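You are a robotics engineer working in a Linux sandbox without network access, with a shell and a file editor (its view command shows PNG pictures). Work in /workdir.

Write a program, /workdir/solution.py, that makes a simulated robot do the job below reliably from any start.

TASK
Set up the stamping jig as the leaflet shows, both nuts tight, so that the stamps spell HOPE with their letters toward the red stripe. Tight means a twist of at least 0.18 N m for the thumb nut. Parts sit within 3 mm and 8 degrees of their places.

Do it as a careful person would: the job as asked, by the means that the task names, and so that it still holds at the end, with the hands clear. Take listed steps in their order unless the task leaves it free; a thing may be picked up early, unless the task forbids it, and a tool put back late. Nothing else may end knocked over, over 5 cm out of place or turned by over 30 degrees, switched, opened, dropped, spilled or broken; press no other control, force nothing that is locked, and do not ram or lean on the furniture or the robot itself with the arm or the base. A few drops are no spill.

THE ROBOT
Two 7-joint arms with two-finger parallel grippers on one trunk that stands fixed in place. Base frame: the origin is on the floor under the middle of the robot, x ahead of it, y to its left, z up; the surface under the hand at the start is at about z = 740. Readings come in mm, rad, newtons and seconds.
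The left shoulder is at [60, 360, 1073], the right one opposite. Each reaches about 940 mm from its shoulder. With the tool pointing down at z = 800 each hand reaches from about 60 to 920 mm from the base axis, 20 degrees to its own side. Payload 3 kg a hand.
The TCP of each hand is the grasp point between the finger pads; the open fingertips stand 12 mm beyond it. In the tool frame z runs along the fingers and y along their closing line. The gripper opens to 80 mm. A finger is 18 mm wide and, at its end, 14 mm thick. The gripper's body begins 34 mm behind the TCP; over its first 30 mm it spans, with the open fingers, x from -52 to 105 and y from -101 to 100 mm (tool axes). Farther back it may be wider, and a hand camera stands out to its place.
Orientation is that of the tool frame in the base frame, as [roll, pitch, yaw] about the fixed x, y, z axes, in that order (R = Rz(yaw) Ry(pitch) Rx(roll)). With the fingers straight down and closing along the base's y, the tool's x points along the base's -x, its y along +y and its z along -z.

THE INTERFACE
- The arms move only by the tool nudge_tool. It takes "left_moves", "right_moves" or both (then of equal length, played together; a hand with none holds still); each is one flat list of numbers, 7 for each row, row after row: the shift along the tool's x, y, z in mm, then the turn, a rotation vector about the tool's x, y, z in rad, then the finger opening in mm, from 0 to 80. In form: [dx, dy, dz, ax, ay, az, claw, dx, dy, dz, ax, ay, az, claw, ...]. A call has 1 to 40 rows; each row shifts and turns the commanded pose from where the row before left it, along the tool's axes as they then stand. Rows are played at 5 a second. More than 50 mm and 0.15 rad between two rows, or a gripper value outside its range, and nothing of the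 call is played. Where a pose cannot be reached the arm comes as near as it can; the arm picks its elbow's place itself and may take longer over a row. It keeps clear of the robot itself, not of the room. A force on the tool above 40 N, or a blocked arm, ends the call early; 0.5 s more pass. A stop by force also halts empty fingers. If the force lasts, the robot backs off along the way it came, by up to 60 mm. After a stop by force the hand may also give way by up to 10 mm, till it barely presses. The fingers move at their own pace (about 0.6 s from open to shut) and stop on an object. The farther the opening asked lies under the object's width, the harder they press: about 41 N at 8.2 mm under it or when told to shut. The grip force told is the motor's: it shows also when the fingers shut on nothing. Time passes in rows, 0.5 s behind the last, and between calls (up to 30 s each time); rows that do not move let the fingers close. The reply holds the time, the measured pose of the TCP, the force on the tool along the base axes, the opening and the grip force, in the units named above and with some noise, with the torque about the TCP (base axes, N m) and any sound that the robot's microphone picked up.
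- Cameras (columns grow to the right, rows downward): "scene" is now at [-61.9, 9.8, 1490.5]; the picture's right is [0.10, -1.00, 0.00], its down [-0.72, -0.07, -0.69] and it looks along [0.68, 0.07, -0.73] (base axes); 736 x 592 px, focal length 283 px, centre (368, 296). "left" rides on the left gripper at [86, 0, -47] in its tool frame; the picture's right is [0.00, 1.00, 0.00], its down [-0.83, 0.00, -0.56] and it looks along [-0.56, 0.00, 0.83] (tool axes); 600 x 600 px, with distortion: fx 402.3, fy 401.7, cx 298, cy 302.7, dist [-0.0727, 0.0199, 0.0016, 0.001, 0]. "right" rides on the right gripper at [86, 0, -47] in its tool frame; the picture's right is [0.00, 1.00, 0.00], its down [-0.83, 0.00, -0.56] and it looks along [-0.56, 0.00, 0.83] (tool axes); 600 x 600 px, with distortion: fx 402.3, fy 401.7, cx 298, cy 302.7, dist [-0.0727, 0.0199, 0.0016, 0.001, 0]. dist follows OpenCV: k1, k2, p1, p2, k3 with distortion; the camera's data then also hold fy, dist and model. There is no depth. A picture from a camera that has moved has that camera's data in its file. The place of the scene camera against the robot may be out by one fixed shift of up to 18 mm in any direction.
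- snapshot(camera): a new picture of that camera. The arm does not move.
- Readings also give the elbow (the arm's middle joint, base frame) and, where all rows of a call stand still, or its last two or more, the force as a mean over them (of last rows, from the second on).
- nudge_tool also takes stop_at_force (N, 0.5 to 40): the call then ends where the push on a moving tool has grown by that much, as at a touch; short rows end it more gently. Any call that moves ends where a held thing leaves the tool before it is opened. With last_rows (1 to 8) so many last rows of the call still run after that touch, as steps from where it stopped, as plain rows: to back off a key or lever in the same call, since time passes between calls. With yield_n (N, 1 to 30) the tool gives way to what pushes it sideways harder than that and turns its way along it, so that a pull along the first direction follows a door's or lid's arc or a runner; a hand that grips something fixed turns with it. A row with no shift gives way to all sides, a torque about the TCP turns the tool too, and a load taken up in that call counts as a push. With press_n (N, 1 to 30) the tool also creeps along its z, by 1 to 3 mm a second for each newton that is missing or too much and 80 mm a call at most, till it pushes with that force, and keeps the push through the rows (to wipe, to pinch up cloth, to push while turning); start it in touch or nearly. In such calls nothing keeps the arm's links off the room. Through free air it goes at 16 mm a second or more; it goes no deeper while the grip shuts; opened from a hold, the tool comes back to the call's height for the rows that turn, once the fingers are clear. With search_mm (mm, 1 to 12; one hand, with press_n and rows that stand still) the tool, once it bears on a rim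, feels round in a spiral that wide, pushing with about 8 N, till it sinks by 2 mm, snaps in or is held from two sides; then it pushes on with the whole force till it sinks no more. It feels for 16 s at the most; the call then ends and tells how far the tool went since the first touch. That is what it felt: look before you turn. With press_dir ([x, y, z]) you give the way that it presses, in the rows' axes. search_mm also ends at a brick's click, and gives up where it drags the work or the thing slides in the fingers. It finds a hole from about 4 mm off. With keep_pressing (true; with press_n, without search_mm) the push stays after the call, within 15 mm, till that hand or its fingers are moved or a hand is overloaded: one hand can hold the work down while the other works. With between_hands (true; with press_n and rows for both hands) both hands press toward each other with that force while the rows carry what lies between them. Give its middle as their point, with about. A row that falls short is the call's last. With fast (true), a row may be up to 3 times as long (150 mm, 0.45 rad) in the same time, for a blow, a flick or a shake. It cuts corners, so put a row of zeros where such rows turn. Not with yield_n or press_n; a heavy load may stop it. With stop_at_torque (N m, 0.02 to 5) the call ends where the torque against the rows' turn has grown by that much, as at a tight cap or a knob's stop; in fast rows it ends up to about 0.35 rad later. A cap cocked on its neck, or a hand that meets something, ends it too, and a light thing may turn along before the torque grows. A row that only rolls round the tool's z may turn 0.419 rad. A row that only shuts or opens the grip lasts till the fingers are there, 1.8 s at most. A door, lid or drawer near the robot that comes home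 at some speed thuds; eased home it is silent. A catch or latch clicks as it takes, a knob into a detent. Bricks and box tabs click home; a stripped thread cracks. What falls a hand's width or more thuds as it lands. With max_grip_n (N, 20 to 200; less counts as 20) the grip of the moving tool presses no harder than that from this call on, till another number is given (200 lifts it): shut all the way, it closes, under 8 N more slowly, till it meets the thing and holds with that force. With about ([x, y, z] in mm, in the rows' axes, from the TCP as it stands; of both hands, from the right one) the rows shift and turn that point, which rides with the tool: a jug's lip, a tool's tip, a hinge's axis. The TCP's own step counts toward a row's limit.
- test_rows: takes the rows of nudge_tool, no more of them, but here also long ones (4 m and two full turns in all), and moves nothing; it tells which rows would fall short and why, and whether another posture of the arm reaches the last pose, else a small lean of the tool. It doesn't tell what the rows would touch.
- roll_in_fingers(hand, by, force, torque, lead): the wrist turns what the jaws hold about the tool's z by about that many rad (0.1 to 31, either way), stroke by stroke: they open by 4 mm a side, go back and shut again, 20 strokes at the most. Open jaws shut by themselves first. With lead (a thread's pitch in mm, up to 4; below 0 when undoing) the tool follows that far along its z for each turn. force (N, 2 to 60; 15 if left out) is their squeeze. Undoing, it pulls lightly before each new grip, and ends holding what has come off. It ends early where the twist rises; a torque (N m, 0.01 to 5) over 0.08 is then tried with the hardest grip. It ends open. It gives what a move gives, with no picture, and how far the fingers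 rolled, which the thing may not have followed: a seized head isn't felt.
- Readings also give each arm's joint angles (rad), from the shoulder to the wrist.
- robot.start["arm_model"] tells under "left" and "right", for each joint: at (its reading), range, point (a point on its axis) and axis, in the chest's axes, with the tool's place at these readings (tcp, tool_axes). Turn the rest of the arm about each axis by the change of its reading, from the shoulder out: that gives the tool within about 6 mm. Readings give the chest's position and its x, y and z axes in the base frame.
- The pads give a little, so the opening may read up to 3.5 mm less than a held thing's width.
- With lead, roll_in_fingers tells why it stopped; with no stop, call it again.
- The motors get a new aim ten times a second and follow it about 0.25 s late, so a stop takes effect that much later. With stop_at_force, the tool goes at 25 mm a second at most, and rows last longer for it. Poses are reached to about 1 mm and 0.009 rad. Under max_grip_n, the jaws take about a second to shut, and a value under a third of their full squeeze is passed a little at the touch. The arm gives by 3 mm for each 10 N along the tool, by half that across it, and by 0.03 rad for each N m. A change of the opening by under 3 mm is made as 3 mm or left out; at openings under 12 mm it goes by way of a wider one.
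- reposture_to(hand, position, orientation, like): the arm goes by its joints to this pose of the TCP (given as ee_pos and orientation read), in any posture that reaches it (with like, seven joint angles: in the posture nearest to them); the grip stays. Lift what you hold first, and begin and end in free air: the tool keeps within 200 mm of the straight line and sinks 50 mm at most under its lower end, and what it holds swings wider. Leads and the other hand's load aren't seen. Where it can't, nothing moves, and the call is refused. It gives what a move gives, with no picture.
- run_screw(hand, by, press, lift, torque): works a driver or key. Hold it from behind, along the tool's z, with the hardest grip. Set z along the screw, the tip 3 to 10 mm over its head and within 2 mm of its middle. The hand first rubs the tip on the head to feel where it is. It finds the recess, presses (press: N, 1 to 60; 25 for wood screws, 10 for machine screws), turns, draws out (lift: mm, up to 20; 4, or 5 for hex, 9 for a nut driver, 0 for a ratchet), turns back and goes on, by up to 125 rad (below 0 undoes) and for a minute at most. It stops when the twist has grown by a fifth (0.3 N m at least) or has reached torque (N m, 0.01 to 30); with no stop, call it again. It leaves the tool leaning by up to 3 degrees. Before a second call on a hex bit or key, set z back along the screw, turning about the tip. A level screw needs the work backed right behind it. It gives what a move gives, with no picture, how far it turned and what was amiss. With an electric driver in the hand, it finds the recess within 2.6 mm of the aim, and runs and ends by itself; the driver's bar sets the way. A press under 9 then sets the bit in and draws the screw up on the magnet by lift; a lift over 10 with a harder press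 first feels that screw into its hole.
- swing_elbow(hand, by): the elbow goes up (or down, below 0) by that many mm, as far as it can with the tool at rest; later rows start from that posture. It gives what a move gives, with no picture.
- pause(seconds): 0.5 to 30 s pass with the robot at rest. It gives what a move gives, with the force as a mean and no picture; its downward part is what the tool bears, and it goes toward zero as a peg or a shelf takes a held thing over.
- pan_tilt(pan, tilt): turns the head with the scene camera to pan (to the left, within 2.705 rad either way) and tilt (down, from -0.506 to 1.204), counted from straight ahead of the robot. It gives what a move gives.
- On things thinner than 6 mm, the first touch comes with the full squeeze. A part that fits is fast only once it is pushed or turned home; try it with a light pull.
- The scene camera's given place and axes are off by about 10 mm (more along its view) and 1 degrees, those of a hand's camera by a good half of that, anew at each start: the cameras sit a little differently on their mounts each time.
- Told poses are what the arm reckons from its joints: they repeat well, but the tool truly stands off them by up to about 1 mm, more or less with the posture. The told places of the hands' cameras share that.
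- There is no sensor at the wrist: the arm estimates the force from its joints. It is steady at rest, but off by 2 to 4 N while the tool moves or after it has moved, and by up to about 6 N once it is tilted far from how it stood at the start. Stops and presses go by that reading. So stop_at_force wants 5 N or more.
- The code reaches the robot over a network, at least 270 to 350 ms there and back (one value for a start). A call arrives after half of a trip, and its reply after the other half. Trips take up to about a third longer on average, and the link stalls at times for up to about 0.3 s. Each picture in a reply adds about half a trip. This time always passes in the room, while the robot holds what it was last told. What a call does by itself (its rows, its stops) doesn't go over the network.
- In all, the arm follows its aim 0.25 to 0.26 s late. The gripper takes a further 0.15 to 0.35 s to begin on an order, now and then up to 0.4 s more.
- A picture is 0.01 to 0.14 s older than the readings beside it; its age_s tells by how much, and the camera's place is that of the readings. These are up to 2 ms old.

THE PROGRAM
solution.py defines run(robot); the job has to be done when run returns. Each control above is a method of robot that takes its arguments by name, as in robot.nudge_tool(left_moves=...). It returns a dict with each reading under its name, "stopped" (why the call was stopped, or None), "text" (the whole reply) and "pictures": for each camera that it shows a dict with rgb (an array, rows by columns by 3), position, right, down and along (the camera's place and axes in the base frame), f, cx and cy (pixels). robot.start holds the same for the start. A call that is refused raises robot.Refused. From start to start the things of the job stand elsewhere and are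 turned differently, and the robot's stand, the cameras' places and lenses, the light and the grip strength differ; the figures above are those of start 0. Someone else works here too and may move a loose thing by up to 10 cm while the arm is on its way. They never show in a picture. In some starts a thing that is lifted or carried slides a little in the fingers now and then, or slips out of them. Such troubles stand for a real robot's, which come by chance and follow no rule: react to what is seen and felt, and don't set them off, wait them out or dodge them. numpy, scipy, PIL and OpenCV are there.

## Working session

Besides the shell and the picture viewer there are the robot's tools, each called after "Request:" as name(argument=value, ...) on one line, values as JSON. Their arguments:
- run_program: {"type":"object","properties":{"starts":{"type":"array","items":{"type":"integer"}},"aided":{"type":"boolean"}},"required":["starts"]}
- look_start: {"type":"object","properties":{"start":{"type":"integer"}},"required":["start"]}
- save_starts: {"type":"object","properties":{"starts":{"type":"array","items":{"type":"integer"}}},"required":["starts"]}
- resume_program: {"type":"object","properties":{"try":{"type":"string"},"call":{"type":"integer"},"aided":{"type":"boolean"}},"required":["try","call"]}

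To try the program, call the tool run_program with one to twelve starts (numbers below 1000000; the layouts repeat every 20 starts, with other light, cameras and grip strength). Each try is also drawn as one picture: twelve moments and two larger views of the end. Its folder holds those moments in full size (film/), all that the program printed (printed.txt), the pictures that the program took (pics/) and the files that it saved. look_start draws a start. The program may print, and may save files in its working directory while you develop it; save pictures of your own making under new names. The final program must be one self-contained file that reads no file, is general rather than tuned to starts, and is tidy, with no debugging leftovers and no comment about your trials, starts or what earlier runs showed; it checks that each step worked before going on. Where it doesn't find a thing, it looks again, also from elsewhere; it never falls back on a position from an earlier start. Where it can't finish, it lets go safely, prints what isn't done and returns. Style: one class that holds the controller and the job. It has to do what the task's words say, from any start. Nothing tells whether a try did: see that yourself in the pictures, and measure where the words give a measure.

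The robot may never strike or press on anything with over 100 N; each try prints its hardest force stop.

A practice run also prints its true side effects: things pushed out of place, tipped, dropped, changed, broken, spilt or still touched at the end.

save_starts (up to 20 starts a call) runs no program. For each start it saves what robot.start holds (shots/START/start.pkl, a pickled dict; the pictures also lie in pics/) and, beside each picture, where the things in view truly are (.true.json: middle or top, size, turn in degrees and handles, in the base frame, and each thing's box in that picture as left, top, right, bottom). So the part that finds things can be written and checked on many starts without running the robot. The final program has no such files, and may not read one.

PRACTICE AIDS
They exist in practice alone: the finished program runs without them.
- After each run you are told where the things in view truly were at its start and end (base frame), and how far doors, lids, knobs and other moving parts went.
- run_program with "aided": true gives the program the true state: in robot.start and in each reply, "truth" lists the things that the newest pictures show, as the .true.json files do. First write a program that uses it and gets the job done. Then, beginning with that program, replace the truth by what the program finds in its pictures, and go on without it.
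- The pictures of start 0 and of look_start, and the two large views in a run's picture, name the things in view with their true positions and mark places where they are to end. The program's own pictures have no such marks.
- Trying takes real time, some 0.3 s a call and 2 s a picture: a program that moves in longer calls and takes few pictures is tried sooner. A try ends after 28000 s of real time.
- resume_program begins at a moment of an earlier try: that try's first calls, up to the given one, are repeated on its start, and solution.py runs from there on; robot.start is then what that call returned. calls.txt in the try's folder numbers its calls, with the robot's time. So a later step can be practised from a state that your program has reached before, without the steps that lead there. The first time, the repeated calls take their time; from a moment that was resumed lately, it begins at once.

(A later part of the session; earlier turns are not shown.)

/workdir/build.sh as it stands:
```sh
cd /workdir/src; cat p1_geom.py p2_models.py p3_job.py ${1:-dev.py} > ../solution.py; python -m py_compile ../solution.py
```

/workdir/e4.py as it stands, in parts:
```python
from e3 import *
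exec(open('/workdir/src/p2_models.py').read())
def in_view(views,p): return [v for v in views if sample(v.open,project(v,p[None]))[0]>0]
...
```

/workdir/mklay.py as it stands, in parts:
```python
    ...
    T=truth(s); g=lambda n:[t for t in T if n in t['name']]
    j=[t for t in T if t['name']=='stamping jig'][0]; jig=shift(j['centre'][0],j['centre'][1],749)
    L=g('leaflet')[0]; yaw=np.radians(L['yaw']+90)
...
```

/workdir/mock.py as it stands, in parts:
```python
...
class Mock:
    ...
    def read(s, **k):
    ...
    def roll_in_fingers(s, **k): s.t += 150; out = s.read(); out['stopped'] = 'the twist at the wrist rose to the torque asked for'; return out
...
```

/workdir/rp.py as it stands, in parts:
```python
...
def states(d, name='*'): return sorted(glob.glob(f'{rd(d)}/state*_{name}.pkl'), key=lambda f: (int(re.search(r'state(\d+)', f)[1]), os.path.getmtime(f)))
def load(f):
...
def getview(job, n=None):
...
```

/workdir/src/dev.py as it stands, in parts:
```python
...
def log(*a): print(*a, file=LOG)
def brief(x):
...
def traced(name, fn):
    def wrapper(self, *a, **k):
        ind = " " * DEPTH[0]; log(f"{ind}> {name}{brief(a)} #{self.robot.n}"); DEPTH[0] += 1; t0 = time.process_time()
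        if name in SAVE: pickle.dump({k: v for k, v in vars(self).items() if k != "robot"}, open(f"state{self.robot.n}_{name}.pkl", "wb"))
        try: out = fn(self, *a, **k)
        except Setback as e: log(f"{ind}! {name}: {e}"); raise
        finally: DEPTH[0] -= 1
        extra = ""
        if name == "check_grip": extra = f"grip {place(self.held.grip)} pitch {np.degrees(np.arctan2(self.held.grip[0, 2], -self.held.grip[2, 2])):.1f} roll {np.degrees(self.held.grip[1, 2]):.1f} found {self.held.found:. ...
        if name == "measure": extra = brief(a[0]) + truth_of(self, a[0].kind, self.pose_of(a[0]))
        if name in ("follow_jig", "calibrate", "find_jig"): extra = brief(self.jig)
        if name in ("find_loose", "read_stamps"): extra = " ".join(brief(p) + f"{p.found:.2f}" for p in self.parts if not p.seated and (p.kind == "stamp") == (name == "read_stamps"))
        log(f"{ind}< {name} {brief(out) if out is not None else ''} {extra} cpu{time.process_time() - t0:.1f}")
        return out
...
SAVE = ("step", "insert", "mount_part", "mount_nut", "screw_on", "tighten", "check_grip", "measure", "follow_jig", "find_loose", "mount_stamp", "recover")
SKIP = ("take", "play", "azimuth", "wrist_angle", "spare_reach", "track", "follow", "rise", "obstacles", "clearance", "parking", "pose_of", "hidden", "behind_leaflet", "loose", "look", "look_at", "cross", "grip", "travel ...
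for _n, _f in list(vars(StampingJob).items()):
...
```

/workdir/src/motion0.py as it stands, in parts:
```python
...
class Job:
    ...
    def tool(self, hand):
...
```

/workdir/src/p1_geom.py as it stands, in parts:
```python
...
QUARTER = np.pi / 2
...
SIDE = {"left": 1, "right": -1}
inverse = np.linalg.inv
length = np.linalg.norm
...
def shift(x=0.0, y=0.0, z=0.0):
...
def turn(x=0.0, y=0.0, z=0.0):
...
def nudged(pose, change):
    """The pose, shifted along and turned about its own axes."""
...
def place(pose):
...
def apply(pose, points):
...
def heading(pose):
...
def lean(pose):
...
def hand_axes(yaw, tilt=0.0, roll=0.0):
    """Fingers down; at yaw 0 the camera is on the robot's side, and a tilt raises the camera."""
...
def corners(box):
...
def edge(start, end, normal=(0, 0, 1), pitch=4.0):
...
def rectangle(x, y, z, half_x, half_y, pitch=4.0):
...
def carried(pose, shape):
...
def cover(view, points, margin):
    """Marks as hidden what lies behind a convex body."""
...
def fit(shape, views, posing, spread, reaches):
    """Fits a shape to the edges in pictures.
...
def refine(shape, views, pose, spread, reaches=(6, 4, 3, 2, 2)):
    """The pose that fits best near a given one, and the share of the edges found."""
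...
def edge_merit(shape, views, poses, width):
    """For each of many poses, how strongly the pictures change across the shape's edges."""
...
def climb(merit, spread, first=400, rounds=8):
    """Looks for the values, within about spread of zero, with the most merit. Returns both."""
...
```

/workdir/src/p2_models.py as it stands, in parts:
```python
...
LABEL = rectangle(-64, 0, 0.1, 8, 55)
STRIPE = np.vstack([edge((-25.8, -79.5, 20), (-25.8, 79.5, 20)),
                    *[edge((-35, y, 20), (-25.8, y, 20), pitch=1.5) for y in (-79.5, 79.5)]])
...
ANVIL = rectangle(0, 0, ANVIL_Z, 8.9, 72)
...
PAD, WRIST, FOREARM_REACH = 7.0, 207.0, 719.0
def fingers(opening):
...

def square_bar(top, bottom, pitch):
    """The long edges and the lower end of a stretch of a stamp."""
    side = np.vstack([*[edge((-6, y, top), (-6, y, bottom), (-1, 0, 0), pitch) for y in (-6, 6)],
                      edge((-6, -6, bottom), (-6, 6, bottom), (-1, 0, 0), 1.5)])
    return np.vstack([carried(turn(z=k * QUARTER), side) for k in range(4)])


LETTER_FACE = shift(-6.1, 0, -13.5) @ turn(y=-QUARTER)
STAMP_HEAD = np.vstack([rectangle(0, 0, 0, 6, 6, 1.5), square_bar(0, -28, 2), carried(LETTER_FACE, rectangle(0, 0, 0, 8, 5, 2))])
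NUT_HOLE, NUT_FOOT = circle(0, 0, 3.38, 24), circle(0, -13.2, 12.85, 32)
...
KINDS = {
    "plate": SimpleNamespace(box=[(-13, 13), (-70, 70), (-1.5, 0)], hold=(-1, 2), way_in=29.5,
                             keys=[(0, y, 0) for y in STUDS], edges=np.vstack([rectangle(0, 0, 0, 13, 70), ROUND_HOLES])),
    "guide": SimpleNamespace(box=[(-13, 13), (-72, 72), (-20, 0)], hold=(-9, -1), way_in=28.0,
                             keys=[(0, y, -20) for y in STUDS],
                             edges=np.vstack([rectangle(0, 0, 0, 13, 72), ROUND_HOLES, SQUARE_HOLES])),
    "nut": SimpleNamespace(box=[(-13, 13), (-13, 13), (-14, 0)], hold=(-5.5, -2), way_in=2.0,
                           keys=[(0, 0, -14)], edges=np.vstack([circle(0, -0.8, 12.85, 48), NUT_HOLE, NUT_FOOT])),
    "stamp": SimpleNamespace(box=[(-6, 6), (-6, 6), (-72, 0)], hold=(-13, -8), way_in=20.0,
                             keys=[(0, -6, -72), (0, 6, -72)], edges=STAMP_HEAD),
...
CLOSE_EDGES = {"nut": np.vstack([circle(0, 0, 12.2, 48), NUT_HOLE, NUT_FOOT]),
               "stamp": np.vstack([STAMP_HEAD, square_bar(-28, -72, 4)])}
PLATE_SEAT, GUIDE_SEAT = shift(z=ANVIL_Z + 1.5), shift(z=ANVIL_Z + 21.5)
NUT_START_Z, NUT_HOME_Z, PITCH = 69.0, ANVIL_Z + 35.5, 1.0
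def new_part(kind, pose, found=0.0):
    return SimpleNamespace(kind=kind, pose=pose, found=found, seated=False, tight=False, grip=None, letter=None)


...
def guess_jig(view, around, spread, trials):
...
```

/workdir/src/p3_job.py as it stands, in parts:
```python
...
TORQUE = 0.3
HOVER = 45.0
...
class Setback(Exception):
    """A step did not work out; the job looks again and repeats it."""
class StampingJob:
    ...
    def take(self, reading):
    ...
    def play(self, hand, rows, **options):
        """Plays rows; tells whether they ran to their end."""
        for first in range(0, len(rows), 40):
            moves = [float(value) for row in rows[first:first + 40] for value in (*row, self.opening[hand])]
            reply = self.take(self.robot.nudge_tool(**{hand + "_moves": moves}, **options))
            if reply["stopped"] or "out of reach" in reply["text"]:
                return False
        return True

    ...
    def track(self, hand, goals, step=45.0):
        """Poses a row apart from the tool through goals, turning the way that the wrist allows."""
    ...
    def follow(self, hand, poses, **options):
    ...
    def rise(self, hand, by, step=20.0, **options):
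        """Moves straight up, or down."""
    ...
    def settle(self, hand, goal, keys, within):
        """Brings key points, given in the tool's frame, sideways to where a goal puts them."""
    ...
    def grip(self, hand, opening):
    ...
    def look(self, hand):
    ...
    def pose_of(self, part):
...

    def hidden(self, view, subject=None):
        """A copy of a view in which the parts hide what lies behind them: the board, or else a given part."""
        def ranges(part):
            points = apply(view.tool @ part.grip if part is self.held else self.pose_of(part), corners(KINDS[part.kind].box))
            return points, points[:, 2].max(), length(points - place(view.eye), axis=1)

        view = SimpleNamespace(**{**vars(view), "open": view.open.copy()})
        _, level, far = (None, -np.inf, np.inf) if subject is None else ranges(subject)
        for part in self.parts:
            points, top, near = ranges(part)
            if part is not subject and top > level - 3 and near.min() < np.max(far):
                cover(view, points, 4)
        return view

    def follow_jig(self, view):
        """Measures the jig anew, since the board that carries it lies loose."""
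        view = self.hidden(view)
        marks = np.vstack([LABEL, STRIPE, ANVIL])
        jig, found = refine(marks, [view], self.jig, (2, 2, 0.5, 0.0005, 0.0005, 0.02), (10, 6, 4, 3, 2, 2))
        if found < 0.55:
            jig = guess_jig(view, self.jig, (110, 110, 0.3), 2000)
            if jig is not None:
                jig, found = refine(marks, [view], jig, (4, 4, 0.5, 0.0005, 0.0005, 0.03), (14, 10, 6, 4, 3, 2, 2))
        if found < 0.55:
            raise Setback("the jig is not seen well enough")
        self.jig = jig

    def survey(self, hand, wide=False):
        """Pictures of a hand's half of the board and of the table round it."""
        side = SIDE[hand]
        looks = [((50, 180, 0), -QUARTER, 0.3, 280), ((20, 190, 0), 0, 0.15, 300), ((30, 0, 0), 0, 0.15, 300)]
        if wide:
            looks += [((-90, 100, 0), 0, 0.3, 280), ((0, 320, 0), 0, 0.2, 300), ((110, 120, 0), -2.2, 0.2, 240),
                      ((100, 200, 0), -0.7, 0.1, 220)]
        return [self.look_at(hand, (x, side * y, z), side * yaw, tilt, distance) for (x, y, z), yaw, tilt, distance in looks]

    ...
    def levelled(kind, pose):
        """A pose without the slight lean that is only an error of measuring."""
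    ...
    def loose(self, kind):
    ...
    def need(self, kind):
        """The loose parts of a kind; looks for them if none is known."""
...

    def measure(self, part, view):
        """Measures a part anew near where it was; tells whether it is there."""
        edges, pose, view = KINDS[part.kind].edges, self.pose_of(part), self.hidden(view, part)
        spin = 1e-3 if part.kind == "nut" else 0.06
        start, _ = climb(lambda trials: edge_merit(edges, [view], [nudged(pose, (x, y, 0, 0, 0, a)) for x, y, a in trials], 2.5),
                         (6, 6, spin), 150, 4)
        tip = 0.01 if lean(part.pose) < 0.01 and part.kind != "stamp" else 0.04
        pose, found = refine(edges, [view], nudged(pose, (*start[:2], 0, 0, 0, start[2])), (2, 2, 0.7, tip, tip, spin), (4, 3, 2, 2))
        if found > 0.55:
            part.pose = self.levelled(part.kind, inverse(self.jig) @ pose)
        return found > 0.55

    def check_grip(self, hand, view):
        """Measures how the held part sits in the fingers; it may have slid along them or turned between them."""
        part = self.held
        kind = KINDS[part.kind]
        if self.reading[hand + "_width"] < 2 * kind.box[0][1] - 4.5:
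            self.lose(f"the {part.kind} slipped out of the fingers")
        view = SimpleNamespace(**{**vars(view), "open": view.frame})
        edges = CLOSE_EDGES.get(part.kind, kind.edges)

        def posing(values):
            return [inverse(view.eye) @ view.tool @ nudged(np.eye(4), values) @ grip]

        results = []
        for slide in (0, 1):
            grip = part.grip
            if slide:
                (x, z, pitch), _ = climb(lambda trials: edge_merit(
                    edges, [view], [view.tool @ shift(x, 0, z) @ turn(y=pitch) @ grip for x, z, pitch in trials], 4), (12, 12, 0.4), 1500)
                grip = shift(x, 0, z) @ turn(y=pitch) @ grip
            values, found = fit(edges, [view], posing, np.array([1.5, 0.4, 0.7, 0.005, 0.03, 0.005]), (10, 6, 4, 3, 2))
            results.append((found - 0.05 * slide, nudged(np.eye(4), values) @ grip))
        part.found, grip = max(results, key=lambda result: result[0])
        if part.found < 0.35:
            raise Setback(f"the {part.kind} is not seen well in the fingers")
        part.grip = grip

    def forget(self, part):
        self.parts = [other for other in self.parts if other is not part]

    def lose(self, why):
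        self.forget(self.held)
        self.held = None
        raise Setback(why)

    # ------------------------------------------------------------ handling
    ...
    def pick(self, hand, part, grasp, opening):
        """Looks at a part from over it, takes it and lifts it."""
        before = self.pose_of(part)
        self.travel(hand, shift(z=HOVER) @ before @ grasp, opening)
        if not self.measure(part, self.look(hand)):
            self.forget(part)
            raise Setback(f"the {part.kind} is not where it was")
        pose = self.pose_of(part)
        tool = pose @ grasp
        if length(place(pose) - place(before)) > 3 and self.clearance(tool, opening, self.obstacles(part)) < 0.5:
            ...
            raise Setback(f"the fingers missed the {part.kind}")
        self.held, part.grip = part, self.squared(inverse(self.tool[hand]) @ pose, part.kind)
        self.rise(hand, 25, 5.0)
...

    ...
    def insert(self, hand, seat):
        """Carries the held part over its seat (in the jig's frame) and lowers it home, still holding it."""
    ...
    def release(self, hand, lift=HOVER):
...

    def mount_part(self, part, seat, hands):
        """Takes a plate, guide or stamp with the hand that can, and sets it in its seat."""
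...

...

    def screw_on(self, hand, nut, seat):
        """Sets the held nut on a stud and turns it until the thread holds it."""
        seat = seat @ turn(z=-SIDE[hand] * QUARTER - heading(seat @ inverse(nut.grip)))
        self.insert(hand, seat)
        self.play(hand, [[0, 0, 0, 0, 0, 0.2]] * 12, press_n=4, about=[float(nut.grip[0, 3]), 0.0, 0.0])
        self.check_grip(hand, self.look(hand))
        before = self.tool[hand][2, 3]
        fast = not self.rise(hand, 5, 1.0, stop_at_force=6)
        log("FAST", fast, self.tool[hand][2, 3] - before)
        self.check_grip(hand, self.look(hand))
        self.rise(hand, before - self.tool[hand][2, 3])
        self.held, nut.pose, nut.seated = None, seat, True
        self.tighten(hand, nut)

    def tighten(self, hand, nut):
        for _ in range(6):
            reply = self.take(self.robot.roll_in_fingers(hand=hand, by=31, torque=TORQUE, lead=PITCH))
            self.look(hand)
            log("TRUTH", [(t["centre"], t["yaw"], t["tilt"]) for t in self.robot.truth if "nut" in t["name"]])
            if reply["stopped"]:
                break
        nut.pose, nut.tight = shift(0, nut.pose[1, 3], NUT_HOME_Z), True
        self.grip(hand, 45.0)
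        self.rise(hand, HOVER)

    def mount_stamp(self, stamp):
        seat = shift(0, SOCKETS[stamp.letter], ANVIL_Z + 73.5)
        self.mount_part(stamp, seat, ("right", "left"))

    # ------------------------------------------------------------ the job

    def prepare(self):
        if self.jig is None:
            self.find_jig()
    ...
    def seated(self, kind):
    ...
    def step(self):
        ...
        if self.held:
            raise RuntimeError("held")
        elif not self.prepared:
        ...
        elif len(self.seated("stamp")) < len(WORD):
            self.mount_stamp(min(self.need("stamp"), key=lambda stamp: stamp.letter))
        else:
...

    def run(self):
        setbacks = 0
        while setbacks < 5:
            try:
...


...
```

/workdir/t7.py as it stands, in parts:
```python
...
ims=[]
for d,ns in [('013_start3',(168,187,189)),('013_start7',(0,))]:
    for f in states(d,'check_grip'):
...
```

View /workdir/v/a.png

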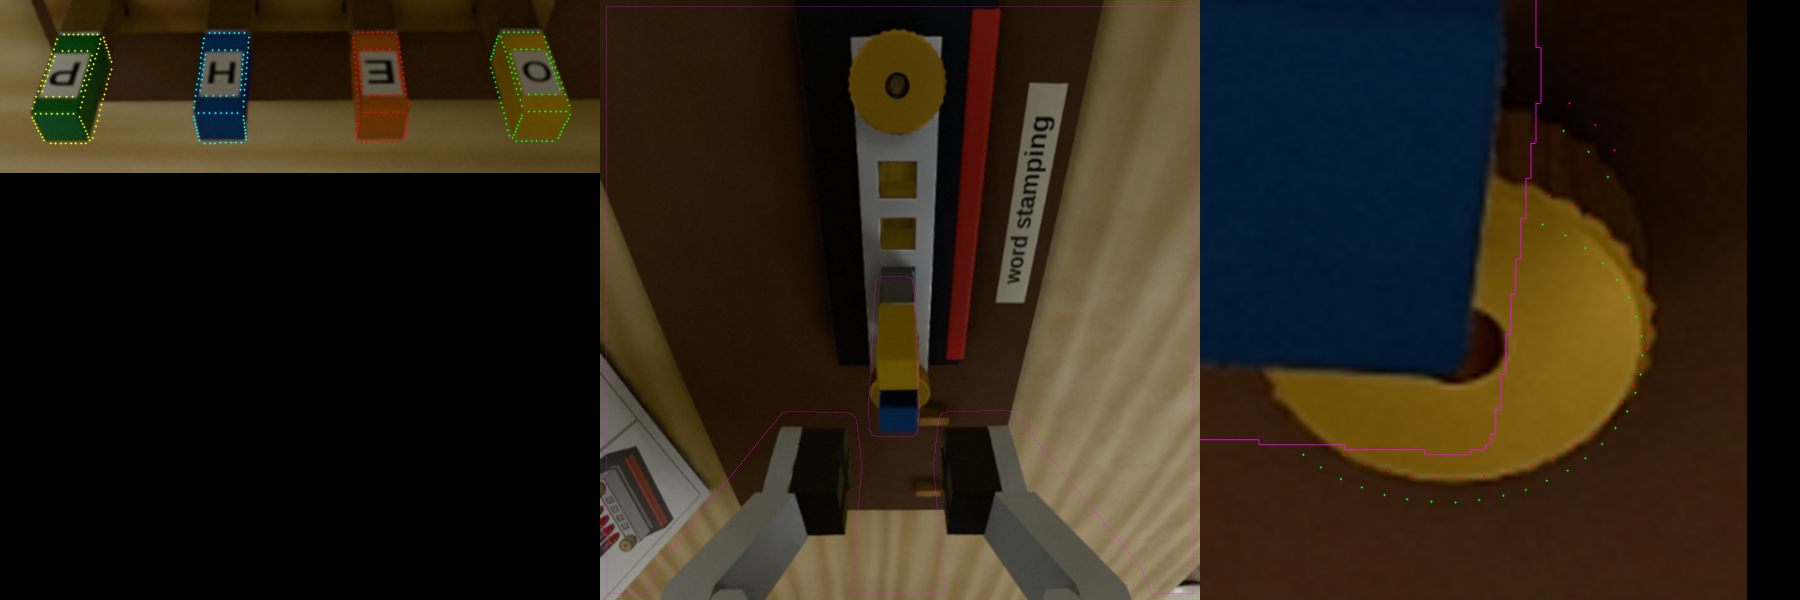

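```bash
cd /workdir && python - <<'E'
p='src/p2_models.py'; s=open(p).read()
a=s.index('def square_bar'); b=s.index('LETTER_FACE =')
s=s[:a]+'''def square_bar(top, bottom, pitch, half=5.9, end=5.9):
    """The long edges and the lower end of a stretch of a stamp."""
    side = np.vstack([*[edge((-half, y * half, top), (-end, y * end, bottom), (-1, 0, 0), pitch) for y in (-1, 1)],
                      edge((-end, -end, bottom), (-end, end, bottom), (-1, 0, 0), 1.5)])
    return np.vstack([carried(turn(z=k * QUARTER), side) for k in range(4)])


'''+s[b:]
s=s.replace('rectangle(0, 0, 0, 6, 6, 1.5), square_bar(0, -28, 2)','rectangle(0, 0, 0, 5.9, 5.9, 1.5), square_bar(0, -27.8, 2)')
s=s.replace('square_bar(-28, -72, 4)])}','square_bar(-28, -64, 4), square_bar(-64, -72, 2, end=3.6)])}')
open(p,'w').write(s)

p='src/p3_job.py'; s=open(p).read()
a=s.index('    def hidden('); b=s.index('    def survey')
s=s[:a]+'''    def hidden(self, view, subject=None):
        """A copy of a view in which the parts hide what lies behind them: the board, or else a given part."""
        def beyond(points):
            local, outline = apply(inverse(self.pose_of(subject)), points), KINDS[subject.kind].edges[:, 0]
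            return np.hstack([local < outline.min(0) + 1, local > outline.max(0) - 1]).all(0)

        view = SimpleNamespace(**{**vars(view), "open": view.open.copy()})
        for part in self.parts:
            points = apply(view.tool @ part.grip if part is self.held else self.pose_of(part), corners(KINDS[part.kind].box))
            if subject is None or part is not subject and not (beyond(points) & ~beyond([place(view.eye)])).any():
                cover(view, points, 4)
        return view

    def follow_jig(self, view):
        """Measures the jig anew, since the board that carries it lies loose."""
        top = (self.seated("guide") or self.seated("plate") or [None])[0]
        marks = np.vstack([LABEL, STRIPE, ANVIL if top is None else carried(top.pose, KINDS[top.kind].edges)])
        view = self.hidden(view, top)
        jig, found = refine(marks, [view], self.jig, (2, 2, 1e-3, 1e-5, 1e-5, 0.02), (10, 6, 4, 3, 2, 2))
        if found < 0.5:
            jig = guess_jig(view, self.jig, (110, 110, 0.3), 2000)
            if jig is not None:
                jig, found = refine(marks, [view], jig, (4, 4, 1e-3, 1e-5, 1e-5, 0.03), (14, 10, 6, 4, 3, 2, 2))
        log("   jig found", found)
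        if found < 0.5:
            raise Setback("the jig is not seen well enough")
        self.jig = jig

'''+s[b:]

a=s.index('    def measure('); b=s.index('    def forget')
s=s[:a]+'''    def measure(self, part, view):
        """Measures a part anew near where it was; tells whether it is there."""
        edges, pose, view = KINDS[part.kind].edges, self.pose_of(part), self.hidden(view, part)
        upright = lean(part.pose) < 0.01
        spin = 1e-3 if part.kind == "nut" else 0.02 if part.kind == "stamp" and upright else 0.06
        reach = 2 if part.kind == "stamp" and upright else 6
        start, _ = climb(lambda trials: edge_merit(edges, [view], [nudged(pose, (x, y, 0, 0, 0, a)) for x, y, a in trials], 2.5),
                         (reach, reach, spin), 150, 4)
        tip = 0.01 if upright else 0.04
        pose, part.found = refine(edges, [view], nudged(pose, (*start[:2], 0, 0, 0, start[2])), (2, 2, 0.3, tip, tip, spin), (4, 3, 2, 2))
        there = part.found > KINDS[part.kind].sure
        if there:
            part.pose = self.levelled(part.kind, inverse(self.jig) @ pose)
        return there

    def check_grip(self, hand, view):
        """Measures how the held part sits in the fingers; it may have slid along them or turned between them."""
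        part = self.held
        edges = CLOSE_EDGES.get(part.kind, KINDS[part.kind].edges)
        view = SimpleNamespace(**{**vars(view), "open": view.frame})

        def fitted(grip, spread, reaches):
            values, found = fit(edges, [view], lambda values: [inverse(view.eye) @ view.tool @ nudged(np.eye(4), values) @ grip],
                                np.array(spread), reaches)
            return nudged(np.eye(4), values) @ grip, found

        def slid(x, z, pitch):
            return shift(x, 0, z + PAD) @ turn(y=pitch) @ shift(z=-PAD) @ part.grip

        kept, found_kept = fitted(part.grip, (1.5, 0.4, 0.02, 0.003, 0.001, 0.003), (6, 4, 3, 2))
        slide, _ = climb(lambda trials: edge_merit(edges, [view], [view.tool @ slid(*trial) for trial in trials], 3), (12, 12, 0.4), 1500)
        moved, found_moved = max((fitted(grip, (1.5, 0.4, 1.5, 0.003, 0.04, 0.003), (10, 6, 4, 3, 2)) for grip in (slid(*slide), kept)),
                                 key=lambda result: result[1])
        log(f"   kept {found_kept:.2f} moved {found_moved:.2f} {place(moved)}")
        part.grip, part.found = (moved, found_moved) if found_moved > found_kept + 0.12 else (kept, found_kept)
        if part.found < 0.35:
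            raise Setback(f"the {part.kind} is not seen well in the fingers")

'''+s[b:]
s=s.replace('''    def lose(self, why):
        self.forget(self.held)
        self.held = None
        raise Setback(why)
''','''    def feel_grip(self, hand):
        """Notices when the held part has left the fingers."""
        part = self.held
        if part and self.reading[hand + "_width"] < 2 * KINDS[part.kind].box[0][1] - 4.5:
            self.forget(part)
            self.held = None
            raise Setback(f"the {part.kind} slipped out of the fingers")
''')
s=s.replace('''            if reply["stopped"] or "out of reach"''','''            self.feel_grip(hand)
            if reply["stopped"] or "out of reach"''')
a=s.index('    def screw_on('); b=s.index('    def mount_stamp')
s=s[:a]+'''    def screw_on(self, hand, nut, seat):
        """Sets the held nut on a stud and turns it until the thread holds it."""
        seat = seat @ turn(z=-SIDE[hand] * QUARTER - heading(seat @ inverse(nut.grip)))
        for _ in range(3):
            self.insert(hand, seat)
            self.play(hand, [[0, 0, 0, 0, 0, 0.2]] * 12, press_n=4, about=[float(nut.grip[0, 3]), 0.0, 0.0])
            before = self.tool[hand][2, 3]
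            if not self.rise(hand, 6, 1.0, stop_at_force=6) and self.tool[hand][2, 3] - before < 2.5:
                self.release(hand, 0)
                nut.pose, nut.seated = seat, True
                return self.tighten(hand, nut)
            self.rise(hand, 12)
        raise Setback("the nut does not catch the thread")

    def tighten(self, hand, nut):
        """Runs a started nut down its stud and tightens it, with the open fingers round it."""
        for _ in range(6):
            around = self.jig @ shift(*place(nut.pose) + (0, 0, 1.5)) @ hand_axes(-SIDE[hand] * QUARTER)
            self.grip(hand, 44.0)
            self.settle(hand, around, np.zeros((1, 3)), 0.6)
            self.follow_jig(self.look(hand))
            reply = self.take(self.robot.roll_in_fingers(hand=hand, by=31, force=60, torque=TORQUE, lead=PITCH))
            self.look(hand)
            log("TRUTH", [(t["centre"], t["yaw"], t["tilt"]) for t in self.robot.truth if "nut" in t["name"]])
            nut.pose = shift(0, nut.pose[1, 3], max(NUT_HOME_Z, nut.pose[2, 3] - PITCH * reply["fingers rolled"] / (2 * np.pi)))
            if reply["stopped"]:
                break
        nut.pose, nut.tight = shift(0, nut.pose[1, 3], NUT_HOME_Z), True
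        self.grip(hand, 44.0)
        self.rise(hand, HOVER)
        self.follow(hand, self.track(hand, [shift(z=HOVER) @ around]))

'''+s[b:]
open(p,'w').write(s)
p='src/p2_models.py'; s=open(p).read()
s=s.replace('way_in=29.5,','way_in=29.5, sure=0.55,').replace('way_in=28.0,','way_in=28.0, sure=0.55,').replace('way_in=2.0,','way_in=2.0, sure=0.45,').replace('way_in=20.0,','way_in=20.0, sure=0.35,')
open(p,'w').write(s)
s=open('src/dev.py').read()
s=s.replace('"seated", "forget")','"seated", "forget", "feel_grip")').replace('extra = brief(a[0]) + truth_of','extra = f"{a[0].found:.2f} " + brief(a[0]) + truth_of')
open('src/dev.py','w').write(s)
E
cat > t6.py <<'E'
from rp import *
import rp
rp.log=lambda *a: out.append(' '.join(map(str,a)))
for d in ['013_start3','013_start7','013_start1']:
    g=None; last=None
    for f in states(d,'check_grip'):
        job=load(f); P=job.held; out=[]
        key=(P.kind,P.letter,tuple(place(P.pose).round()))
        if key==last: P.grip=g
        elif last and 0: continue
        n=n+1 if key==last else 0; last=key
        if n>2: continue
        v=getview(job); job.check_grip(v.hand,v); g=P.grip
        mid=apply(v.tool@g,(0,0,KINDS[P.kind].box[2][0]/2))
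        t=min([t for t in v.truth if P.kind in t['name']],key=lambda t:length(mid-t['centre']))
        if P.kind=='stamp' or n==1: print(d[4:],job.n,P.kind,place(g),(mid-t['centre']).round(1),round(np.degrees(lean(v.tool@g)),1),t['tilt'],out[0])
    F=[]
    for f in states(d,'follow_jig'):
        job=load(f); out=[]; job.jig[2,3]=749; v=getview(job)
        try: job.follow_jig(v)
        except Setback: pass
        t=[t for t in v.truth if t['name']=='stamping jig'][0]
        F.append(f"{float(out[0].split()[-1]):.2f}{(place(job.jig)-t['centre'])[:2].round(1)}")
    print(' '.join(F[:14]).replace('[ ','['))
E
python t6.py
```

```text
start3 52 plate [0.11 0.03 6.31] [-0.4  0.7 -0.3] 0.5 1    kept 0.76 moved 0.81 [0.05 0.06 6.65]
start3 77 guide [-0.38  0.04 -1.99] [-1.1  0.2 -0.7] 0.2 0    kept 0.91 moved 0.89 [-0.37  0.04 -2.04]
start3 104 nut [0.32 0.45 1.4 ] [-0.6  0.2 -0.2] 0.2 0    kept 0.80 moved 0.81 [-0.28  0.45  1.76]
start3 135 nut [0.95 0.5  1.4 ] [-0.7 -0.9  1. ] 0.1 1    kept 0.87 moved 0.85 [0.33 0.49 1.79]
start3 168 stamp [ 0.83  0.45 -6.56] [-0.1  0.1  0.3] 0.1 0    kept 0.68 moved 0.68 [ 0.33  0.47 -6.26]
start3 170 stamp [ 0.76  0.47 -6.55] [-0.4  1.  -0.1] 3.1 3    kept 0.78 moved 0.78 [ 0.35  0.46 -6.27]
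start3 174 stamp [ 0.83  0.49 -6.55] [-0.5  0.5  0.4] 0.6 1    kept 0.52 moved 0.63 [ 2.18  0.5  -6.96]
start3 187 stamp [-0.12  0.42 -5.7 ] [-0.2  0.9  0. ] 0.2 0    kept 0.69 moved 0.72 [-1.48  0.43 -4.96]
start3 189 stamp [-0.15  0.4  -5.7 ] [-0.4  0.7 -0.3] 4.2 4    kept 0.81 moved 0.79 [-1.31  0.42 -4.92]
start3 195 stamp [-0.18  0.36 -5.7 ] [-0.4  0.9  0. ] 4.9 5    kept 0.73 moved 0.73 [-1.05  0.38 -5.05]
1.00[-0.5  0.6] 1.00[-0.6  0.3] 0.91[-0.5  0.5] 1.00[-0.4  0.3] 0.91[-0.6 -0.1] 0.97[-0.2  0.2] 0.71[-0.7 -0.5] 0.71[-0.7 -0.7] 0.73[-0.7 -1. ] 0.70[-0.7 -0.8] 0.73[-0.5 -0.9] 0.74[-0.6 -0.9] 0.69[-0.5 -0.8] 0.75[-0.8 -0.7]
start7 55 plate [-0.2  -0.19  6.83] [0.2 0.6 0.1] 0.2 0    kept 0.88 moved 0.85 [-0.22 -0.18  6.91]
start7 72 guide [ 0.51 -0.2  -0.71] [0.1 0.3 0.1] 0.2 0    kept 0.30 moved 0.91 [ 0.51 -0.2  -0.71]
start7 95 nut [ 0.74 -0.66  3.93] [-0.3 -0.   0.4] 0.3 0    kept 0.80 moved 0.82 [ 0.94 -0.66  3.81]Traceback (most recent call last):
  File "/workdir/t6.py", line 13, in <module>
    v=getview(job); job.check_grip(v.hand,v); g=P.grip
                    ~~~~~~~~~~~~~~^^^^^^^^^^
  File "job", line 853, in check_grip
rp.Setback: the nut is not seen well in the fingers
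```

```bash
cd /workdir && python - <<'E'
p='src/p3_job.py'; s=open(p).read()
s=s.replace('''        self.held, part.grip = part, self.squared''','''        self.held, part.hand, part.grip = part, hand, self.squared''')
s=s.replace('''    def mount_part(''','''    def put_back(self):
        """Sets the held part down where it was taken from."""
        part = self.held
        self.rise(part.hand, 20, 5.0, stop_at_force=10)
        self.insert(part.hand, part.pose)
        self.release(part.hand)

    def mount_part(''')
s=s.replace('raise RuntimeError("held")','self.put_back()')
s=s.replace('''        while setbacks < 5:''','''        while setbacks < 4:''')
s=s.replace('''            self.mount_stamp(min(self.need("stamp"), key=lambda stamp: stamp.letter))''','''            if len(self.loose("stamp")) + len(self.seated("stamp")) < 4:
                [self.survey(hand, True) for hand in SIDE]
                return False
            self.mount_stamp(min(self.need("stamp"), key=lambda stamp: stamp.letter))''')
open(p,'w').write(s)
s=open('src/p2_models.py').read().replace('grip=None, letter','hand=None, grip=None, letter'); open('src/p2_models.py','w').write(s)
E
sh build.sh
```

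```text
(no output)
```

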